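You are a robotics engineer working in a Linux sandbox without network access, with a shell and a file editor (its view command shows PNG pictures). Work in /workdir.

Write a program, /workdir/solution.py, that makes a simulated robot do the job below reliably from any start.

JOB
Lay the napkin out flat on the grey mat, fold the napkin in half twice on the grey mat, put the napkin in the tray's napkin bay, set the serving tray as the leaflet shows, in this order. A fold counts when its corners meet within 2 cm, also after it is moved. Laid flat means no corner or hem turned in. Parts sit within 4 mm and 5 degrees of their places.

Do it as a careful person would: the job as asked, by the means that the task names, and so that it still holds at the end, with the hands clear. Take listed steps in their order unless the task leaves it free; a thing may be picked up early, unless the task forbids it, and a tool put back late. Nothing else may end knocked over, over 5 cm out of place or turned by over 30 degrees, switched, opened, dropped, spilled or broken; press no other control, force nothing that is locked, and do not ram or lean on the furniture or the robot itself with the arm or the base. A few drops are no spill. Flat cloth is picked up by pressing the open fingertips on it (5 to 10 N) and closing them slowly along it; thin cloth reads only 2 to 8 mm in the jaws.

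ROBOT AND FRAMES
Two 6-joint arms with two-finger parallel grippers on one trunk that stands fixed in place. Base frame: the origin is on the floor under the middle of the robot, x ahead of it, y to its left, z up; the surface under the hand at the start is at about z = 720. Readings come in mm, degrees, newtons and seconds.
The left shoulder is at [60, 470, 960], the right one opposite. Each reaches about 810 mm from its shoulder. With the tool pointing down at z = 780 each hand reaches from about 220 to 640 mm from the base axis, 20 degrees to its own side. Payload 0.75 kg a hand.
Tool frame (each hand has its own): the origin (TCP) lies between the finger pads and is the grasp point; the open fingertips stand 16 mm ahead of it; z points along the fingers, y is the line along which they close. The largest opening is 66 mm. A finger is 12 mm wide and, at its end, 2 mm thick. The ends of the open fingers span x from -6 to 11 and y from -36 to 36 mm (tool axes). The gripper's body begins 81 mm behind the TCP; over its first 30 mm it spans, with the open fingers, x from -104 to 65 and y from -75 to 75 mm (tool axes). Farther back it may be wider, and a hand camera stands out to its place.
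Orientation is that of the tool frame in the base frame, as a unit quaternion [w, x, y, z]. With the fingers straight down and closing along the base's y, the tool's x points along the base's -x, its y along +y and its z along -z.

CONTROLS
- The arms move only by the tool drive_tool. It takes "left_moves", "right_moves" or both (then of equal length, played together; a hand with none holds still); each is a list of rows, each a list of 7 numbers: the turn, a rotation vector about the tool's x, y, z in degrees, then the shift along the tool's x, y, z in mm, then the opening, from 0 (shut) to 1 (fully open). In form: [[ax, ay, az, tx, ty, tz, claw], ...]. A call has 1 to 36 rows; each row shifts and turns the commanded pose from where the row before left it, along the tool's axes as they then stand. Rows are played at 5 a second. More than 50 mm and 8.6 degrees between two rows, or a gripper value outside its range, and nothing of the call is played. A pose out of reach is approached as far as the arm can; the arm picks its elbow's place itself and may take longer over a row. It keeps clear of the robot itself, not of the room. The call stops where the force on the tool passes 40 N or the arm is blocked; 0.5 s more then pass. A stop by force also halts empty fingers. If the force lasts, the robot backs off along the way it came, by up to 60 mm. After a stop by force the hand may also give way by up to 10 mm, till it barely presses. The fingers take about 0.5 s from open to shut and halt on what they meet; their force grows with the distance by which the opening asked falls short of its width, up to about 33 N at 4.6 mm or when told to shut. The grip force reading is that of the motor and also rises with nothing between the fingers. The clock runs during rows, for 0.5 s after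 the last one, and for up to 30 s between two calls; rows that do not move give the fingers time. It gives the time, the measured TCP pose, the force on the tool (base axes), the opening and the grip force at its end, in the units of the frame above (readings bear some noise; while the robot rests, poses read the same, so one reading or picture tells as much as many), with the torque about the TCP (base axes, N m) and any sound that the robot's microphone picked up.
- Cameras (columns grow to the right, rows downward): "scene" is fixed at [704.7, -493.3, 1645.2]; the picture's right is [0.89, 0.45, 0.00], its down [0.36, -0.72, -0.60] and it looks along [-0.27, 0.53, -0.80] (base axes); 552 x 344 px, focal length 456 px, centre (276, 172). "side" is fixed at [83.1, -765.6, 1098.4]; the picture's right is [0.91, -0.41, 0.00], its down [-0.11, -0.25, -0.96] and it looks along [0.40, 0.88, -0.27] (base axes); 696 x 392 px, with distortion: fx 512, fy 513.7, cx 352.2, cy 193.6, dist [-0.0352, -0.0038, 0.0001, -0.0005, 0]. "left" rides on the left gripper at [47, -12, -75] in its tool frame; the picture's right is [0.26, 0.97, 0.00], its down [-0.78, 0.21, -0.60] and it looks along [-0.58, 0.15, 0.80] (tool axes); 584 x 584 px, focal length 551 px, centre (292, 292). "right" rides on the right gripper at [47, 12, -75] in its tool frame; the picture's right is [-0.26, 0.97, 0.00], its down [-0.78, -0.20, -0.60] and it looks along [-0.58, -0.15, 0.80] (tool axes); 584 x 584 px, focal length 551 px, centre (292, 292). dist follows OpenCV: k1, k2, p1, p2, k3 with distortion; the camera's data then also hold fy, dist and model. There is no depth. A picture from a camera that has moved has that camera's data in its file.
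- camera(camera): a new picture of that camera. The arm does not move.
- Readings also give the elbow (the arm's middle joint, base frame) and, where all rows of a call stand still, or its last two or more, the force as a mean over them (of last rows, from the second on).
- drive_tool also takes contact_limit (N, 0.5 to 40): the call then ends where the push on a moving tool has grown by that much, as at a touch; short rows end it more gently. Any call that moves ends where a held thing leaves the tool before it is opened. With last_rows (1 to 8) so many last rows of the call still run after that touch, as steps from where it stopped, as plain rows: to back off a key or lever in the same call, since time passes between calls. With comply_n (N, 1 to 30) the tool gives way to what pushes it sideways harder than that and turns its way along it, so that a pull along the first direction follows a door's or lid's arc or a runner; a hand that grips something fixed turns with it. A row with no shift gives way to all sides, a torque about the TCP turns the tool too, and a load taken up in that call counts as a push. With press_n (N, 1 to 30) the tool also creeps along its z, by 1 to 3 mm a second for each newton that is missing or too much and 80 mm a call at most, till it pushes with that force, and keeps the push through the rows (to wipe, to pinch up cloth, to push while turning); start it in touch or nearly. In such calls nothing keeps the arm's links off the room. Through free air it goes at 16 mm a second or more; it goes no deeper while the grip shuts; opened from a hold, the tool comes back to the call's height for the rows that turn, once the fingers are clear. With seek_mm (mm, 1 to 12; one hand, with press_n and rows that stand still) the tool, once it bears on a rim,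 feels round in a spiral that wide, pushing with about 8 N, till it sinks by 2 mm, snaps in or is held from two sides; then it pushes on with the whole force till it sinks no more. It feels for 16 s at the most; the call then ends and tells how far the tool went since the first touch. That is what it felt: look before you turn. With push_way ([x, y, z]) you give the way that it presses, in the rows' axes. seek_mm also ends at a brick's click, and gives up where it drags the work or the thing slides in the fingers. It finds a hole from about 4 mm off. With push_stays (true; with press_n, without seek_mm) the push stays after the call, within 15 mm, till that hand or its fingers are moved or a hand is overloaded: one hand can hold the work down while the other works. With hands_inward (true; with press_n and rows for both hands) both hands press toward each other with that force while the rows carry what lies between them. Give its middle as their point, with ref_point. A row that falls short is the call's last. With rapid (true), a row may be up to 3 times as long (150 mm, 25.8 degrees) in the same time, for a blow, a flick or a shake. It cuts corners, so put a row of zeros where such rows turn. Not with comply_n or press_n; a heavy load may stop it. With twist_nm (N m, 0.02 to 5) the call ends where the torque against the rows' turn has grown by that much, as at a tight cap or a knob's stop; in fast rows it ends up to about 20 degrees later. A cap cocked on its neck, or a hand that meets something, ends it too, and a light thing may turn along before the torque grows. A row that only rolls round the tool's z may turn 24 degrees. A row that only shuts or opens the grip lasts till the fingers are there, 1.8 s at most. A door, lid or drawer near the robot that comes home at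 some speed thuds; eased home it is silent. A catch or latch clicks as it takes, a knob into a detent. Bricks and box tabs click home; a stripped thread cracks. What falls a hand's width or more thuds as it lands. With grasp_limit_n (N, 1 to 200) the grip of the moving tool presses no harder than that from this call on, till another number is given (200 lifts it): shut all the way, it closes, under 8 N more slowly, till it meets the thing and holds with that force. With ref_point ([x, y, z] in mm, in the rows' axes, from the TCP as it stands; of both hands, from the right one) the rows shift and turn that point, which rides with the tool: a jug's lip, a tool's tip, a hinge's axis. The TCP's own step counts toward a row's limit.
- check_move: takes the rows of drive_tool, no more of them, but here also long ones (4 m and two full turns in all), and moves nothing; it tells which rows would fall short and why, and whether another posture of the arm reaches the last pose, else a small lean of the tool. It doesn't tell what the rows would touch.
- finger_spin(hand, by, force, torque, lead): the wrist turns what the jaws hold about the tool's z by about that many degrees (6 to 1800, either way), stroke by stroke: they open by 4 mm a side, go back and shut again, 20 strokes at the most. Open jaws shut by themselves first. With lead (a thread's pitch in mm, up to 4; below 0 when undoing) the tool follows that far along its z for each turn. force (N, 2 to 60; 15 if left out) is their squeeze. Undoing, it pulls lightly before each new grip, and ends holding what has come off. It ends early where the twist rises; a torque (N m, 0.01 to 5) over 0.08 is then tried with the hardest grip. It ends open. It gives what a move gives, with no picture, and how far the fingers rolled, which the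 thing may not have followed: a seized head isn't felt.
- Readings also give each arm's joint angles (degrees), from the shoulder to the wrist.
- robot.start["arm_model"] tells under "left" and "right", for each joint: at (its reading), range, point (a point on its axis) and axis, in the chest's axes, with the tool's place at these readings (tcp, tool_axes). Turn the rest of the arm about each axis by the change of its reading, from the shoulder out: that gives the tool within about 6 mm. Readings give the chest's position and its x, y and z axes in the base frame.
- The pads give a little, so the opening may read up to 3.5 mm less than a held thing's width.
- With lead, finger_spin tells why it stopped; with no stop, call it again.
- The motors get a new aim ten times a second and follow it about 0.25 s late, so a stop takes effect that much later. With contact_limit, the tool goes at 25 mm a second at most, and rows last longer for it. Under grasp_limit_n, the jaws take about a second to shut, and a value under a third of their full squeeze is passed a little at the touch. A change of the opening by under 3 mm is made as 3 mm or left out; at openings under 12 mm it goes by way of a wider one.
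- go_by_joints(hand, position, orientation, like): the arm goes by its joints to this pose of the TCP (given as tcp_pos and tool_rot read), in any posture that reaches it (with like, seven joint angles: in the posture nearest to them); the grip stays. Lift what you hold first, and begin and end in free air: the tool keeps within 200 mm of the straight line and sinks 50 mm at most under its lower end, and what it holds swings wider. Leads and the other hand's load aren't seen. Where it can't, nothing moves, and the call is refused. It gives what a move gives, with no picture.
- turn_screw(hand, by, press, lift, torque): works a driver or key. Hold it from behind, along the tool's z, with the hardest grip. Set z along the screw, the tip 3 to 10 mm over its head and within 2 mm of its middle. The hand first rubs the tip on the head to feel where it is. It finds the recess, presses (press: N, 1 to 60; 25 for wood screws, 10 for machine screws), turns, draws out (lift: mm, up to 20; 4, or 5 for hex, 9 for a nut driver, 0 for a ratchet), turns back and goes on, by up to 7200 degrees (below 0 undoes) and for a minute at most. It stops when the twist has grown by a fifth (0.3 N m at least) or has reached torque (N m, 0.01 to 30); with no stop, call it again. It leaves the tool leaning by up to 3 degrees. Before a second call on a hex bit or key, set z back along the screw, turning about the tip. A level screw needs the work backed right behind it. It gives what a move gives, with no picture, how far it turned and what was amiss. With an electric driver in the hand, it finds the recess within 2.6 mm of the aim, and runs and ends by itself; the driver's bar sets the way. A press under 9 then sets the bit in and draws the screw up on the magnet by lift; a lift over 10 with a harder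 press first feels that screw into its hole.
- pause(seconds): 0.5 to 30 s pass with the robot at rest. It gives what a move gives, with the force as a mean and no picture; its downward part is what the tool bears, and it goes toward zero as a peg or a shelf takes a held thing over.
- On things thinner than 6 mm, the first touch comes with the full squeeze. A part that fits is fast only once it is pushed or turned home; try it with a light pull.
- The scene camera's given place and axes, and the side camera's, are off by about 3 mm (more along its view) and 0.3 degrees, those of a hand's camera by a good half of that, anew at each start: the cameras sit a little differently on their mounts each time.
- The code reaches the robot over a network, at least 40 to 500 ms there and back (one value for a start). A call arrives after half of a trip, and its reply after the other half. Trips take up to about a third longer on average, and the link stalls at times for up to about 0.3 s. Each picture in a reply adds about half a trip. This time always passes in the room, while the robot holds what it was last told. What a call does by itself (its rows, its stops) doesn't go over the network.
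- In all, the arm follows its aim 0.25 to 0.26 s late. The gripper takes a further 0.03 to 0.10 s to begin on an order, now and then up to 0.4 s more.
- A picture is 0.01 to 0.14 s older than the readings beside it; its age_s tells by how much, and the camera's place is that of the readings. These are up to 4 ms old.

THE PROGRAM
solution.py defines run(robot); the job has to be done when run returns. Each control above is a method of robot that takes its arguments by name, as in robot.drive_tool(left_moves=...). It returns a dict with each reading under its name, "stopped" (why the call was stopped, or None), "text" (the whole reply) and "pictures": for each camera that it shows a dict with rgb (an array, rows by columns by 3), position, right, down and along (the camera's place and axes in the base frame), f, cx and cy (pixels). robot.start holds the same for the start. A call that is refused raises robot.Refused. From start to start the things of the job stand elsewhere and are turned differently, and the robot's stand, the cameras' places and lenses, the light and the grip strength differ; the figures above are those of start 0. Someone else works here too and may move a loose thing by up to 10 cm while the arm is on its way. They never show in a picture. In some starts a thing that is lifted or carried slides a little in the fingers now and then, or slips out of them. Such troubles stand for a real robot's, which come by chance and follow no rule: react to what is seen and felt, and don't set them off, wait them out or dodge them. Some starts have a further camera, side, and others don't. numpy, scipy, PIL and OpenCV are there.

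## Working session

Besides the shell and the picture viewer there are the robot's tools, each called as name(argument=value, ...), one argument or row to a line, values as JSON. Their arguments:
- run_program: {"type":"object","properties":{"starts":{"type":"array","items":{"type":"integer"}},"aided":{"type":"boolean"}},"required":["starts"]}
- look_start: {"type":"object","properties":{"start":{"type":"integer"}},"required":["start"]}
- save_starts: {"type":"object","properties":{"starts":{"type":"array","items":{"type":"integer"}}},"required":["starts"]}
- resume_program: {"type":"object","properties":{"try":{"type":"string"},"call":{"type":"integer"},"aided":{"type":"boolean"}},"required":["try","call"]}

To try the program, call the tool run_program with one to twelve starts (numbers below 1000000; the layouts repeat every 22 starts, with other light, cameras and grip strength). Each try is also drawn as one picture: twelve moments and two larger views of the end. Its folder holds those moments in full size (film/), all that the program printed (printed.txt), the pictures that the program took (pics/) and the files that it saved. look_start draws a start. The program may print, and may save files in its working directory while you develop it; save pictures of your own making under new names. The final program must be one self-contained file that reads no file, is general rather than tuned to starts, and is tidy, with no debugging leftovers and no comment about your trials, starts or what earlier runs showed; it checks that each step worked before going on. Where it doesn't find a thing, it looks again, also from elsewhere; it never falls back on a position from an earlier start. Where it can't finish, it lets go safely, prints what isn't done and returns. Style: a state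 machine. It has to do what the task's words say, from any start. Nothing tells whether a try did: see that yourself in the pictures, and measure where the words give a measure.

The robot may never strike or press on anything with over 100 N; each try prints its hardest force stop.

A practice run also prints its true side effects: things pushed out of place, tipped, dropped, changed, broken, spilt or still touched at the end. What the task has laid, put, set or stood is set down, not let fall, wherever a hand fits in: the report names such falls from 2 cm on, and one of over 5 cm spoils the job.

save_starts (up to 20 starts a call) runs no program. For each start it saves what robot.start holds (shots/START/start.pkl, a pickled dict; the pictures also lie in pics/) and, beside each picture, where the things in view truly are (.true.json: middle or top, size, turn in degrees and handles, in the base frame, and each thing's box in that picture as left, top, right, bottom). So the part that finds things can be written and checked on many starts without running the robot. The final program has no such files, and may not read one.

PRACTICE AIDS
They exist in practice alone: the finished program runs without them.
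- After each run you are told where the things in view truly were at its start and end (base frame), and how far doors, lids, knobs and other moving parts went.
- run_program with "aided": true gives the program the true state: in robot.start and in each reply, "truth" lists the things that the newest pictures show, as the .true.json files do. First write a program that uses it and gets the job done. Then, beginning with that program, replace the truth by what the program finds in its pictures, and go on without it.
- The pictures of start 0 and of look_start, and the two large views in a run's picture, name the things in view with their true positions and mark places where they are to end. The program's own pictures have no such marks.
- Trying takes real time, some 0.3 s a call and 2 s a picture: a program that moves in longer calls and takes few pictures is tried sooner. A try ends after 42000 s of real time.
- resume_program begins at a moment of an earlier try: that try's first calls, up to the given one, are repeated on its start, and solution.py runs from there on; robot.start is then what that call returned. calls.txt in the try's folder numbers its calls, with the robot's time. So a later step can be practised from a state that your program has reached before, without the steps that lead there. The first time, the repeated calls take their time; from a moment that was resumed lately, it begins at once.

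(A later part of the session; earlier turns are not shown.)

View /workdir/view/m.png

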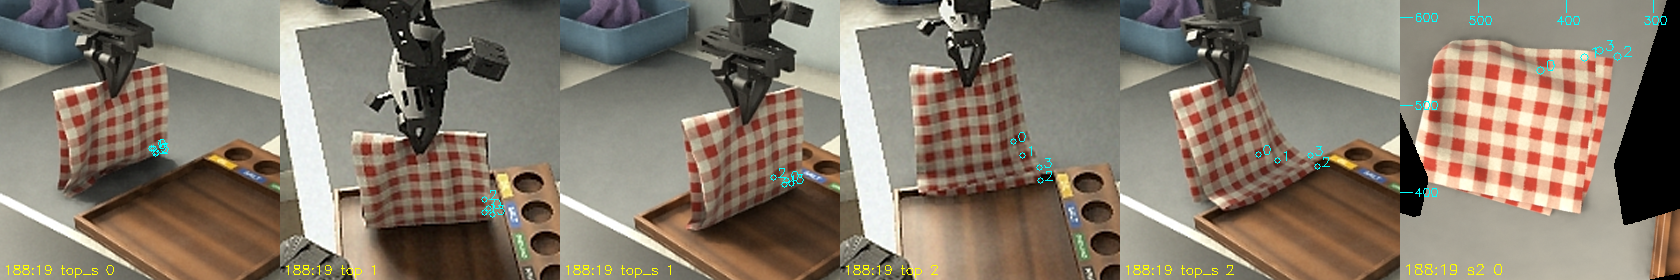

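```bash
cd /workdir; ls; wc src/*.py dev/*.py; cat mk.sh; cat src/a_core.py
```

```text
__pycache__
cmd
dev
go.sh
mk.sh
old
pics
plan.json
runs
shots
solution.py
src
src_103
src_130
src_171
src_176
src_182
start0
tools
var
view
   623   3868  30329 src/a_core.py
    71    434   3563 src/b_calib.py
    98    484   3949 src/c_plan.py
   160   1088   9066 src/d_cloth_sight.py
   107    836   6370 src/e_part_sight.py
   502   3566  29595 src/f_cloth.py
   371   2578  20030 src/g_parts.py
    95    491   4947 src/h_job.py
    98    670   5730 src/z_dev.py
    73    250   4097 dev/base.py
    24     45   1090 dev/c1.py
    10     27   1032 dev/e1.py
    15     44    928 dev/e10.py
    11     36   1014 dev/e11.py
     8     20    518 dev/e12.py
    22     50   1357 dev/e13.py
     5     10    322 dev/e14.py
    12     37    756 dev/e15.py
    10     45    616 dev/e16.py
    19     68   1428 dev/e17.py
    14     53    975 dev/e18.py
    20     64   1091 dev/e19.py
    14     48   1096 dev/e2.py
     7     17    459 dev/e20.py
    13     43    988 dev/e21.py
    16     49    789 dev/e22.py
    11     43    707 dev/e23.py
     8     17    491 dev/e24.py
    17     40    940 dev/e25.py
     4     14    346 dev/e26.py
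    24     85   1987 dev/e27.py
    15     55   1261 dev/e28.py
    15     63   1379 dev/e29.py
    10     34    629 dev/e3.py
     8     22    593 dev/e30.py
    24     73   1860 dev/e31.py
     6     22    610 dev/e32.py
     9     34    789 dev/e33.py
    14     40    948 dev/e34.py
     7     23    485 dev/e35.py
     5     18    321 dev/e36.py
    10     32    748 dev/e37.py
    14     41    887 dev/e38.py
     9     32    621 dev/e39.py
    13     30    759 dev/e4.py
    12     37    790 dev/e40.py
     4     15    289 dev/e41.py
    12     36    811 dev/e42.py
     6     19    398 dev/e5.py
     6     19    302 dev/e6.py
    10     31    584 dev/e7.py
    19     50   1287 dev/e8.py
    11     28    814 dev/e9.py
    99    319   5620 dev/lib1.py
   148    528  10706 dev/lib2.py
    18    101    967 dev/main.py
    17     31    825 dev/s1.py
     8     51    369 dev/toss.py
    56    525   3829 dev/x.py
    15    159   1091 dev/x1.py
   102    893   6576 dev/x_fold.py
    36    263   1925 dev/x_trace.py
  3220  18744 185679 total
cd /workdir; F=""; for n in "$@"; do F="$F dev/$n.py"; done; cat src/[a-y]_*.py src/z_dev.py $F > solution.py; python3 -m py_compile solution.py
"""Lay out and fold a napkin, put it in the tray's bay and set the condiment tray.

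Lengths are in mm and angles in degrees; places are in the robot's base frame.
"""
import warnings

import cv2
import numpy as np
from scipy import ndimage
from scipy.optimize import least_squares
from scipy.spatial.transform import Rotation

TABLE = 720.0
UP = np.array([0.0, 0.0, 1.0])


class Trouble(Exception):
    """A step did not work out."""


# ---------------------------------------------------------------- geometry

def turn(*vector):
    return Rotation.from_rotvec(np.ravel(vector), degrees=True).as_matrix()


def turn_vector(matrix):
    return Rotation.from_matrix(matrix).as_rotvec(degrees=True)


def turn_between(a, b):
    axis = np.cross(a, b)
    return turn(unit(axis) * np.degrees(np.arctan2(norm(axis), np.dot(a, b))))


def norm(v):
    return np.linalg.norm(v, axis=-1)


def unit(v):
    v = np.asarray(v, float)
    return v / np.maximum(norm(v), 1e-9)[..., None]


def heading(angle):
    return np.array([np.cos(np.radians(angle)), np.sin(np.radians(angle)), 0.0])


def bearing(v):
    return np.degrees(np.arctan2(v[1], v[0]))


def wrap(angle, period=360.0):
    return (angle + period / 2) % period - period / 2


def at(p, z):
    return np.array([p[0], p[1], z], float)


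def ease(t):
    return t * t * (3 - 2 * t)


# -------------------------------------------------------------------- arms

JAW = 66.0          # widest opening
TIP = 16.0          # the fingertips stand this far ahead of the TCP
ROLL = 168.0        # the wrist rolls this far either way
FINGERS_DOWN = np.diag([-1.0, 1.0, -1.0])
CAMERA_PLACE, CAMERA_SIGHT = np.array([47.0, -12.0, -75.0]), np.array([-0.58, 0.15, 0.80])


def facing(yaw, lean=0.0, side=0.0):
    """Tool axes with the fingers down and closing across yaw, then leaning toward it and to its left."""
    return turn(0, 0, yaw) @ turn(side, -lean, 0) @ FINGERS_DOWN


class Arm:
    """Kinematics of one arm, with the offsets between its motors and its links."""

    LINKS = np.array([[0, 0, 0], [60, 0, 300], [0, 0, 300], [0, 0, 0], [0, 0, 0], [0, 0, 200]], float)
    MOVING = [0, 1, 3, 4, 5, 6]
    GIVE = np.array([0, 1.75, 2.1, 0, 0, 0]) * 1e-4     # degrees for each N mm
    BENCH = np.array([208.0, 615.0, 836.0])     # a corner of the bench that the arms stand on
    HAND = np.array([[-30, 0, -96, 44], [0, 0, -96, 38], [0, 0, -150, 14],
                     [0, 0, -200, 10], [0, 60, -96, 24], [0, -60, -96, 24]], float)  # balls round the hand: place in tool axes, radius

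    def __init__(self, name, start):
        model = start["arm_model"][name]
        self.name, self.side = name, 1 if name == "left" else -1
        self.shoulder = np.array(model["point"][1]) + start["chest position"]
        s = model["axis"][0][2]
        self.axes = np.array([[0, 0, s], [0, 1, 0], [0, 1, 0], [0, 0, s], [0, 1, 0], [0, 0, s]], float)
        self.limits = np.array(model["range"])[self.MOVING]
        self.offsets = np.zeros(6)
        self.mount = np.zeros(6)
        self.lag, self.slack = np.zeros(6), np.zeros(6)
        self.read(start)
        self.command = self.read_pose
        self.opening = min(self.width, JAW)

    def read(self, reply):
        w, x, y, z = reply[self.name + "_tool_rot"]
        self.read_pose = (np.array(reply[self.name + "_tcp_pos"]), Rotation.from_quat([x, y, z, w]).as_matrix())
        self.joints = np.array(reply[self.name + "_joint angles"])[self.MOVING]
        self.width = reply[self.name + "_grip_width"]
        self.force = np.array(reply.get(self.name + "_mean force", reply[self.name + "_force"]))

    def chain(self, q):
        """The tool's pose, and each joint's axis and place."""
        p, R, axes, places = self.shoulder, np.eye(3), [], []
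        for axis, link, angle in zip(self.axes, self.LINKS, q):
            axes.append(R @ axis)
            places.append(p)
            R = R @ turn(axis * angle)
            p = p + R @ link
        return p, R, np.array(axes), np.array(places)

    def solve(self, p, R, near=np.zeros(6)):
        """Joint angles for a pose, elbow up and forearm rolled as in near; None if it is too far or too near."""
        wrist = p - R @ self.LINKS[5] - self.shoulder
        upper, fore, far = norm(self.LINKS[1]), norm(self.LINKS[2]), norm(wrist)
        if not 60 < far < upper + fore - 2:
            return None
        crank = np.degrees(np.arctan2(self.LINKS[1, 0], self.LINKS[1, 2]))
        lean = np.degrees(np.arctan2(norm(wrist[:2]), wrist[2])
                          - np.arccos((upper ** 2 + far ** 2 - fore ** 2) / (2 * upper * far)))
        bend = np.degrees(np.arccos((far ** 2 - upper ** 2 - fore ** 2) / (2 * upper * fore)))
        rest = (turn(0, 0, bearing(wrist)) @ turn(0, lean + bend, 0)).T @ R
        s = self.axes[0, 2]
        roll = s * near[3] + wrap(bearing(rest[:, 2]) - s * near[3], 180)
        rest = turn(0, 0, -roll) @ rest
        pitch = np.degrees(np.arctan2(rest[0, 2], rest[2, 2]))
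        spin = bearing((turn(0, -pitch, 0) @ rest)[:, 0])
        return np.array([s * bearing(wrist), lean - crank, bend + crank, s * roll, pitch, s * spin])

    def posture(self, p, R):
        """The joint angles for a pose close to the present one."""
        q = self.solve(p, R, self.joints)
        if q is None:
            raise Trouble(f"the {self.name} hand cannot reach {np.round(p)}")
        return q

    def reaches(self, p, R, spare=1.0):
        q, margin = self.solve(p, R), spare * np.array([2, 2, 2, 5, 5, 5])
        if q is None or not 23 + margin[2] < q[2] < 155 - margin[2]:
            return False
        hand = p + self.HAND[:, :3] @ R.T
        if np.any(norm(np.maximum(np.abs(hand) - self.BENCH, 0)) < self.HAND[:, 3] + 4 * spare) or p[0] < 190 and p[2] < 880:
            return False
        q = q - self.offsets
        return bool(np.all(q > self.limits[:, 0] + margin) and np.all(q < self.limits[:, 1] - margin))

    def line(self, first, p, R):
        """Joint angles that take the TCP straight from a posture to a pose, without swinging the wrist over."""
        last = self.solve(p, R)
        if last is None:
            raise Trouble(f"the {self.name} hand cannot reach {np.round(p)}")
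        ends = np.array([[*place, *self.stance(place, axes)] for place, axes in (self.chain(first)[:2], (p, R))])
        keys = np.linspace(*ends, 13)
        try:
            q = [first]
            for key in keys[1:-1]:
                q.append(self.solve(key[:3], self.nearest_attitude(key[:3], *key[3:], spare=0.0), q[-1]))
            q = np.array(q + [self.solve(p, R, q[-1])])
            steps = np.abs(np.diff(q[:, 3:], axis=0))
            if (steps.max() < 40 and np.abs(q[:, 3]).max() < 140 and np.abs(q[:, 5]).max() < 174
                    and steps[np.abs(q[1:, 4]) < 8, 0].sum() < 6):
                return q
        except Trouble:
            pass
        if abs(last[4]) < 3:
            last[3], last[5] = first[3], np.clip(last[3] + last[5] - first[3], -ROLL, ROLL)
        q = np.linspace(first, last, 13)
        share = np.concatenate([[0], np.cumsum(np.clip(np.abs(q[1:, 4] + q[:-1, 4]) / 2 - 6, 0.01, 15))])
        rolled = first[3] + (last[3] - first[3]) * share / share[-1]
        q[:, 3], q[:, 5] = rolled, np.clip(q[:, 5] + q[:, 3] - rolled, -174, 174)
        for joints, key in zip(q[1:-1], keys[1:-1]):
            for _ in range(4):
                here, _, axes, places = self.chain(joints)
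                step = np.linalg.lstsq(np.cross(axes[:3], here - places[:3]).T, key[:3] - here, rcond=0.05)[0]
                joints[:3] = np.clip(joints[:3] + np.clip(np.degrees(step), -15, 15), [-170, -100, 25], [170, 68, 153])
        return q

    def yielding(self, q, newtons):
        """How far beyond a posture the soft joints must be sent to press down that hard in it."""
        p, _, axes, places = self.chain(q)
        return (np.cross(p - places, -UP) * axes).sum(1) * self.GIVE * newtons

    def play(self, q):
        """How far friction holds each joint behind its aim; the shoulder's grows with its load."""
        return np.array([0.1, 0.07 + 0.0017 * norm((self.chain(q)[3][5] - self.shoulder)[:2]), 0.26, 0.1, 0.15, 0.1])

    def row(self, p, R, opening):
        """The row that moves the command on to a pose; slack keeps which way each joint was last pulled."""
        (last_p, last_R), self.command, self.opening = self.command, (p, R), opening
        before, after = self.solve(last_p, last_R, self.joints), self.solve(p, R, self.joints)
        if before is not None and after is not None:
            self.slack = np.clip(self.slack + wrap(after - before) / self.play(after), -1, 1)
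        return [float(v) for v in (*turn_vector(last_R.T @ R), *(last_R.T @ (p - last_p)), np.clip(opening / JAW, 0, 1))]

    def gauge(self):
        """Note how far the joints lag behind their aims; the hand must be free."""
        self.lag = self.posture(*self.command) - self.posture(*self.read_pose)

    def error(self, q, offsets=None):
        """The shift and turn that take a read pose to the true one."""
        p, R = self.chain(q)[:2]
        true_p, true_R = self.chain(q + (self.offsets if offsets is None else offsets))[:2]
        change = true_R @ R.T
        return true_p - change @ p, change

    @property
    def pose(self):
        shift, change = self.error(self.joints)
        return shift + change @ self.read_pose[0], change @ self.read_pose[1]

    @property
    def place(self):
        return self.pose[0]

    @property
    def tips(self):
        p, R = self.pose
        return p + R[:, 2] * TIP

    @property
    def holds(self):
        return self.opening == 0 and self.width > 0.25

    def azimuth(self, p):
        return bearing(np.asarray(p[:2]) - self.shoulder[:2])

    def attitude(self, p, lean=0.0, roll=0.0, side=0.0):
        """Fingers down, rolled about themselves, then leaning away from the shoulder and to its left."""
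        return facing(self.azimuth(p), lean, side) @ turn(0, 0, -roll)

    def stance(self, p, R):
        """The lean, roll and side that attitude() takes for this pose."""
        local = turn(0, 0, -self.azimuth(p)) @ R
        swing = turn_between(-UP, local[:, 2])
        side, back, _ = turn_vector(swing)
        return -back, bearing((swing.T @ local @ FINGERS_DOWN)[:, 0]), side

    def nearest_attitude(self, p, lean, roll, side=0.0, spare=1.0):
        """The attitude, with its lean changed as little as the arm's reach demands."""
        for change in sorted(range(-70, 71), key=abs):
            R = self.attitude(p, lean + change, roll, side)
            if self.reaches(p, R, spare):
                return R
        raise Trouble(f"the {self.name} hand cannot reach {np.round(p)}")

    def aim(self, p, lean=0.0, yaw=None, opening=None):
        """A stop for Body.go(); with the fingers down the camera looks toward yaw and they close across it."""
        return self.rolled(p, lean, 0.0 if yaw is None else np.clip(wrap(yaw - self.azimuth(p)), -ROLL, ROLL), opening)

    def rolled(self, p, lean, roll, opening=None):
        p = np.asarray(p, float)
        return p, self.nearest_attitude(p, lean, roll), opening

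    def handy(self, p, yaw):
        """Of yaw and its opposite, the one that rolls the wrist less."""
        return self.azimuth(p) + wrap(yaw - self.azimuth(p), 180)

    def poised(self, spot, R, opening=None):
        """A stop with the fingertips on a spot, leaning away from R as little as the reach demands."""
        out = np.cross(heading(self.azimuth(spot)), UP)
        for lean in sorted(range(-30, 61, 2), key=abs):
            axes = turn(out * lean) @ R
            if self.reaches(spot - axes[:, 2] * TIP, axes, 1.5):
                return spot - axes[:, 2] * TIP, axes, opening
        raise Trouble(f"the {self.name} hand cannot reach {np.round(spot)}")

    def standing(self, spot, yaw, lean=0.0):
        """Tool axes with both fingertips on a spot, closing across yaw and leaning as near to lean as may be."""
        for change in sorted(range(-44, 45, 2), key=abs):
            R = facing(yaw, lean + change)
            if all(self.reaches(spot - R[:, 2] * TIP + rise * UP, R, spare) for rise, spare in ((-24, 0), (0, 1.5), (50, 1.5))):
                return R
        raise Trouble(f"the {self.name} hand cannot stand at {np.round(spot)}")

    def pointing(self, p, yaw, lean, opening=None):
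        """A stop with the fingers as near to that yaw and lean as the reach allows."""
        ways = [(way, change) for way in np.linspace(yaw, self.azimuth(p), 6) for change in range(-30, 22, 3)]
        for way, change in sorted(ways, key=lambda option: abs(option[0] - yaw) + abs(option[1])):
< truncated lines 373-426 >
...m.error(self.joints, offsets)
        return shift + change @ (p + R @ mount[3:]), change @ R @ turn(mount[:3])

    def locate(self):
        self.eye, self.axes = self.located(self.arm.offsets, self.arm.mount) if self.arm else self.given

    def project(self, points):
        """Pixel indices of points; those behind the camera land far outside."""
        c = (np.asarray(points, float) - self.eye) @ self.axes
        x = np.where(c[..., 2:] > 1, c[..., :2] / np.maximum(c[..., 2:], 1), 50.0)
        r2 = np.minimum((x ** 2).sum(-1, keepdims=True), 1.5)
        return x * (1 + self.bulge[0] * r2 + self.bulge[1] * r2 ** 2) * self.focal + self.centre - 0.5

    def own_rays(self, pixels):
        x = seen = (np.asarray(pixels, float) + 0.5 - self.centre) / self.focal
        for _ in range(4):
            r2 = (x ** 2).sum(-1, keepdims=True)
            x = seen / (1 + self.bulge[0] * r2 + self.bulge[1] * r2 ** 2)
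        return unit(np.concatenate([x, np.ones_like(x[..., :1])], -1))

    def on_level(self, pixels, z):
        rays = self.own_rays(pixels) @ self.axes.T
        return self.eye + rays * ((z - self.eye[2]) / np.minimum(rays[..., 2:], -1e-3))

    def shows(self, image, points):
        """What an image of this view holds at a grid of points; NaN where they are not seen."""
        image = image.astype(np.float32)
        image[self.free() == 0] = np.nan
        return cv2.remap(image, self.project(points).astype(np.float32), None, cv2.INTER_LINEAR,
                         borderValue=(np.nan,) * 3)

    def free(self):
        """The part of the picture that the open fingers leave free."""
        mask = np.ones(self.rgb.shape[:2], np.uint8)
        if self.arm:
            for shape in FINGER_SHAPES:
                cv2.fillPoly(mask, [np.array(shape)], 0)
            mask = cv2.erode(mask if self.name == "left" else mask[:, ::-1].copy(), np.ones((11, 11), np.uint8))
        return mask


# ------------------------------------------------------------------ motion

class Body:
    """Both arms and the cameras, moved in true poses."""

    ROW_MM, ROW_DEGREES, ROWS = 46.0, 7.9, 36

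    def __init__(self, robot):
        self.robot = robot
        self.left, self.right = Arm("left", robot.start), Arm("right", robot.start)
        self.arms = (self.left, self.right)

    def other(self, arm):
        return self.right if arm is self.left else self.left

    def take(self, reply):
        for arm in self.arms:
            arm.read(reply)
        return reply

    def view(self, camera):
        arm = camera if isinstance(camera, Arm) else None
        name = arm.name if arm else camera
        return View(name, self.robot.camera(camera=name)["pictures"][name], arm)

    def wait(self, seconds):
        self.take(self.robot.pause(seconds=seconds))

    def drive(self, aims, **options):
        """Play rows through the aims, {arm: [(place, axes, opening), ...]} as the motors read them.

        Returns why they were cut short, or None.
        """
        count = len(next(iter(aims.values())))
        for first in range(0, count, self.ROWS):
            moves = {arm.name + "_moves": [arm.row(*pose) for pose in poses[first:first + self.ROWS]] for arm, poses in aims.items()}
            reply = self.take(self.robot.drive_tool(**moves, **options))
            stopped = reply["stopped"] or next((key for key in reply if "out of reach" in key), None)
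            if stopped:
                for arm in aims:
                    arm.command, arm.slack = arm.read_pose, np.zeros(6)
                return stopped
        return None

    def follow(self, curves, speed=200.0, **options):
        """Move along curves, {arm: t -> (joint angles, opening)} with t from 0 to 1, at up to speed mm/s."""
        gaps = {}
        for arm, curve in curves.items():
            p, R = arm.chain(curve(0)[0] - arm.offsets)[:2]
            gaps[arm] = arm.command[0] - p, turn_vector(arm.command[1] @ R.T)

        def aims_at(arm, times):
            for t in times:
                q, opening = curves[arm](t)
                p, R = arm.chain(q - arm.offsets)[:2]
                left = max(0.0, 1 - 4 * t)
                yield p + gaps[arm][0] * left, turn(gaps[arm][1] * left) @ R, opening

        fine = np.linspace(0, 1, 61)
        effort = np.zeros(len(fine) - 1)
        for arm, curve in curves.items():
            poses = list(aims_at(arm, fine))
            effort = np.maximum(effort, np.abs(np.diff([curve(t)[0] for t in fine], axis=0)).max(1) / 14)
            effort = np.maximum(effort, [max(norm(b[0] - a[0]) / min(speed / 5, self.ROW_MM),
                                             norm(turn_vector(a[1].T @ b[1])) / self.ROW_DEGREES)
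                                         for a, b in zip(poses, poses[1:])])
        done = np.concatenate([[0], np.cumsum(effort + 1e-6)])
        ramp = 2 if done[-1] > 2 else 0
        for count in range(int(np.ceil(done[-1])) + ramp, 400):
            steps = np.minimum(np.minimum(np.arange(count) + 1, count - np.arange(count)), ramp + 1)
            times = np.interp(np.cumsum(steps) / steps.sum() * done[-1], done, fine)
            aims = {arm: list(aims_at(arm, times)) for arm in curves}
            if all(norm(b[0] - a[0]) < 49.5 and norm(turn_vector(a[1].T @ b[1])) < 8.5
                   for arm, poses in aims.items() for a, b in zip([arm.command] + poses, poses)):
                return self.drive(aims, **options)
        raise Trouble("no smooth way was found for the arm")

    def route(self, arm, *stops):
        """A curve from here through stops (place, axes, opening); None keeps a value."""
        joints, openings = [arm.joints + arm.offsets], [arm.opening]
        for p, R, opening in stops:
            if R is None:
                R = arm.nearest_attitude(p, *arm.stance(*arm.chain(joints[-1])[:2]))
            joints += list(arm.line(joints[-1], p, R)[1:])
            openings.append(openings[-1] if opening is None else opening)
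        table = np.column_stack([joints, np.interp(np.linspace(0, 1, len(joints)), np.linspace(0, 1, len(openings)), openings)])

        def curve(t):
            row = np.array([np.interp(t, np.linspace(0, 1, len(table)), column) for column in table.T])
            return row[:6], row[6]
        return curve

    def move(self, stops, **options):
        """Take arms through their stops, {arm: [stop, ...]}; a way that falls short is taken up again."""
        for _ in range(3):
            stopped = self.follow({arm: self.route(arm, *way) for arm, way in stops.items()}, **options)
            if not stopped:
                return
            if "out of reach" not in stopped:
                raise Trouble(stopped)
            stops = {arm: way[-1:] for arm, way in stops.items()}
        raise Trouble("an arm did not get where it was sent")

    def go(self, arm, *stops, **options):
        self.move({arm: stops}, **options)

    def go_both(self, left_stops, right_stops, **options):
        self.move({self.left: left_stops, self.right: right_stops}, **options)

    def grip(self, arm, opening, rows=1, **options):
        return self.drive({arm: [(*arm.command, w) for w in np.linspace(arm.opening, opening, rows + 1)[1:]]},
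                          **options)

    def play_joints(self, arm, aims):
        """Send the motors through (joint angles, opening), in as many rows as that takes."""
        poses = [(*arm.command, arm.opening)]
        for q, opening in aims:
            (last_p, last_R, last_opening), (p, R) = poses[-1], arm.chain(q - arm.offsets)[:2]
            twist = turn_vector(R @ last_R.T)
            for share in np.linspace(0, 1, 2 + int(max(norm(p - last_p) / self.ROW_MM, norm(twist) / self.ROW_DEGREES)))[1:]:
                poses.append((last_p + (p - last_p) * share, turn(twist * share) @ last_R, last_opening + (opening - last_opening) * share))
        return self.drive({arm: poses[1:]})

    def trace(self, arm, poses, newtons=0.0):
        """Take a free hand exactly through poses (place, axes): each joint is sent ahead by its play, the way it turns."""
        arm.gauge()
        last, pulled, aims = arm.solve(*arm.pose, arm.joints), arm.slack, []
        play = arm.play(last)
        sag = arm.lag - play * pulled
        for p, R in poses:
            q = arm.posture(p, R)
            moved = np.abs(q - last) > 0.12
            pulled, last = np.where(moved, np.sign(q - last), pulled), np.where(moved, q, last)
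            arm.lag = sag + play * pulled
            aims.append((q + arm.yielding(q, newtons) + arm.lag, arm.opening))
        return self.play_joints(arm, aims)

    def settle(self, arm, p, R=None, within=1.5, tries=3):
        """Work off what the soft joints lag behind a pose."""
        for _ in range(tries):
            here, axes = arm.pose
            twist = np.zeros(3) if R is None else turn_vector(R @ axes.T)
            if norm(p - here) < within and norm(twist) < within / 2:
                break
            step = (p - here) * min(1.0, 20 / max(norm(p - here), 1e-6))
            if self.drive({arm: [(arm.command[0] + step, turn(np.clip(twist, -3, 3)) @ arm.command[1], arm.opening)]}):
                break

    def bear(self, arm, poses, newtons):
        """Press the fingertips down through poses (place of the tips, axes, opening)."""
        postures = [(arm.posture(tips - R[:, 2] * TIP, R), opening) for tips, R, opening in poses]
        return self.play_joints(arm, [(q + arm.yielding(q, newtons) + arm.lag, opening) for q, opening in postures])

    def touch(self, arm, spot, R, opening, within=2.0):
        """Set the fingertips down on a spot; returns the spot at the height at which they met it."""
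        over, miss = spot - R[:, 2] * TIP, np.zeros(3)
        self.go(arm, (over + 50 * UP, R, opening), (over + 20 * UP, R, opening), speed=160)
        for tries_left in (2, 1, 0):
            for height in (14, 7):
                self.settle(arm, over + height * UP - miss, R, within=1.0, tries=1)
            if arm.tips[2] > spot[2] + 11:
                self.settle(arm, over + 7 * UP - miss, R, within=1.0, tries=1)
            arm.gauge()
            self.bear(arm, [(spot - miss + UP * z, R, opening) for z in (3, 0, 0)], 2)
            for _ in range(4):
                height = arm.tips[2]
                self.bear(arm, [(at(spot - miss, height), R, opening)], 4)
                if height - arm.tips[2] < 1.2:
                    break
            off = at(arm.tips - spot, 0)
            if not tries_left or abs(off @ R[:, 1]) < within and norm(off) < 2.5 * within:
                return at(spot - miss, arm.tips[2])
            miss = miss + 0.6 * off
            self.go(arm, (over + 30 * UP, R, opening))

    def lower(self, arm, poses):
        """Lower what the hand holds exactly along poses (place, axes), pressing lightly on what it meets."""
        first, R = poses[0]
        self.go(arm, (first + 17 * UP, R, None), speed=80)
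        self.trace(arm, [(first + rise * UP, R) for rise in (13, 10)])
        log('      over', arm.place - first - 10 * UP)  #D
        self.trace(arm, [(first + rise * UP, R) for rise in (6, 3)] + poses, 1.5)
        log('      down', arm.place - poses[-1][0], arm.force)  #D

    def push(self, arm, pushes):
        """Push straight down with growing force, and ease off."""
        tips, R = arm.tips, arm.pose[1]
        for newtons in pushes:
            self.bear(arm, [(at(tips, arm.tips[2] - 1), R, arm.opening)] * 2, newtons)
            log('      push', newtons, arm.tips - tips, arm.force)  #D
        self.bear(arm, [(at(tips, arm.tips[2]), R, arm.opening)], 0)

    def pinch(self, arm, spot, R, opening, newtons=5.0, within=2.0, ridge=None):
        """Gather flat cloth between the fingertips; two layers are first pushed up into a ridge that wide."""
        spot = self.touch(arm, spot, R, JAW if ridge else opening, within)
        if ridge:
            self.bear(arm, [(spot, R, width) for width in [JAW, *np.linspace(JAW, ridge, 10)]], newtons)
            hop = ((6, ridge), (12, ridge), (12, ridge), (12, opening), (12, opening), (6, opening))
            self.bear(arm, [(spot + UP * rise, R, width) for rise, width in hop], 0)
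            nap('ridge')  #D
            self.bear(arm, [(spot, R, opening)] * 2, newtons)
        widths = [opening, *np.linspace(opening, 0, 2 + int(opening / 5))]
        for _ in range(3):
            if not self.bear(arm, [(spot, R, width) for width in widths], newtons):
                break
            widths = np.linspace(arm.width, 0, 2 + int(arm.width / 5))
        for side in (1, -1, 1, -1) if ridge else ():
            if arm.width < 5:
                break
            # The ridge's flat top props the jaws apart until it is rocked over.
            log('   pinch w', arm.width, 'F jam')  #D
            rocked = [turn(R[:, 0] * side * angle) @ R for angle in (6, 12, 18, 24, 28, 28, 22, 15, 8, 0)]
            self.bear(arm, [(spot + 2 * UP, axes, 15 if k < 4 else 0) for k, axes in enumerate(rocked)], 2)
            log('   pinch w', arm.width, 'F rocked')  #D
            self.bear(arm, [(spot, R, width) for width in (4, 0, 0)], newtons)
        log('   pinch', spot, 'tips', arm.tips - spot, 'w', arm.width, 'F', arm.force)  #D
        if not arm.holds:
            self.let_go(arm)
            raise Trouble("the fingers gathered no cloth")

    def slide(self, arm, spot, goal, yaw, turned=0.0):
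        """Press the open fingertips on cloth and take it along to the goal, on an arc if it is to turn."""
        way, shares = at(goal - spot, 0), ease(np.linspace(0, 1, 4 + int(max(norm(goal - spot) / 18, abs(turned) / 3.5))))
        first, last = arm.standing(spot, yaw - turned / 2), arm.standing(goal, yaw + turned / 2)
        spot = self.touch(arm, spot, first, 40, within=6)
        chords = shares * np.sinc(shares * turned / 360) / np.sinc(turned / 360)
        self.bear(arm, [(spot + turn(0, 0, (t - 1) * turned / 2) @ way * chord, turn(turn_vector(last @ first.T) * t) @ first, 40)
                        for t, chord in zip(shares, chords)], 6)
        self.go(arm, (arm.place + 60 * UP, None, None))

    def smooth_out(self, arm, way):
        """Set pinched cloth down that way on, and stroke it flat with the opening fingers."""
        tips, R = arm.tips, arm.pose[1]
        spot, arm.lag = at(tips + way, TABLE), np.zeros(6)
        self.go(arm, (spot - way * 0.4 + 12 * UP - R[:, 2] * TIP, R, None), speed=80)
        self.bear(arm, [(spot, R, 0)], 1)
        self.bear(arm, [(spot, R, opening) for opening in (0, 14, 28, 42)], 3)
        self.go(arm, (arm.place + 90 * UP, None, None))

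    def let_go(self, arm, back=(0, 0, 0)):
        """Open a little, so that the fingers take no cloth along, and rise."""
        self.grip(arm, 24, 2)
        self.go(arm, (arm.place + back + 20 * UP, None, None), (arm.place + back + 90 * UP, None, JAW), speed=140)
```

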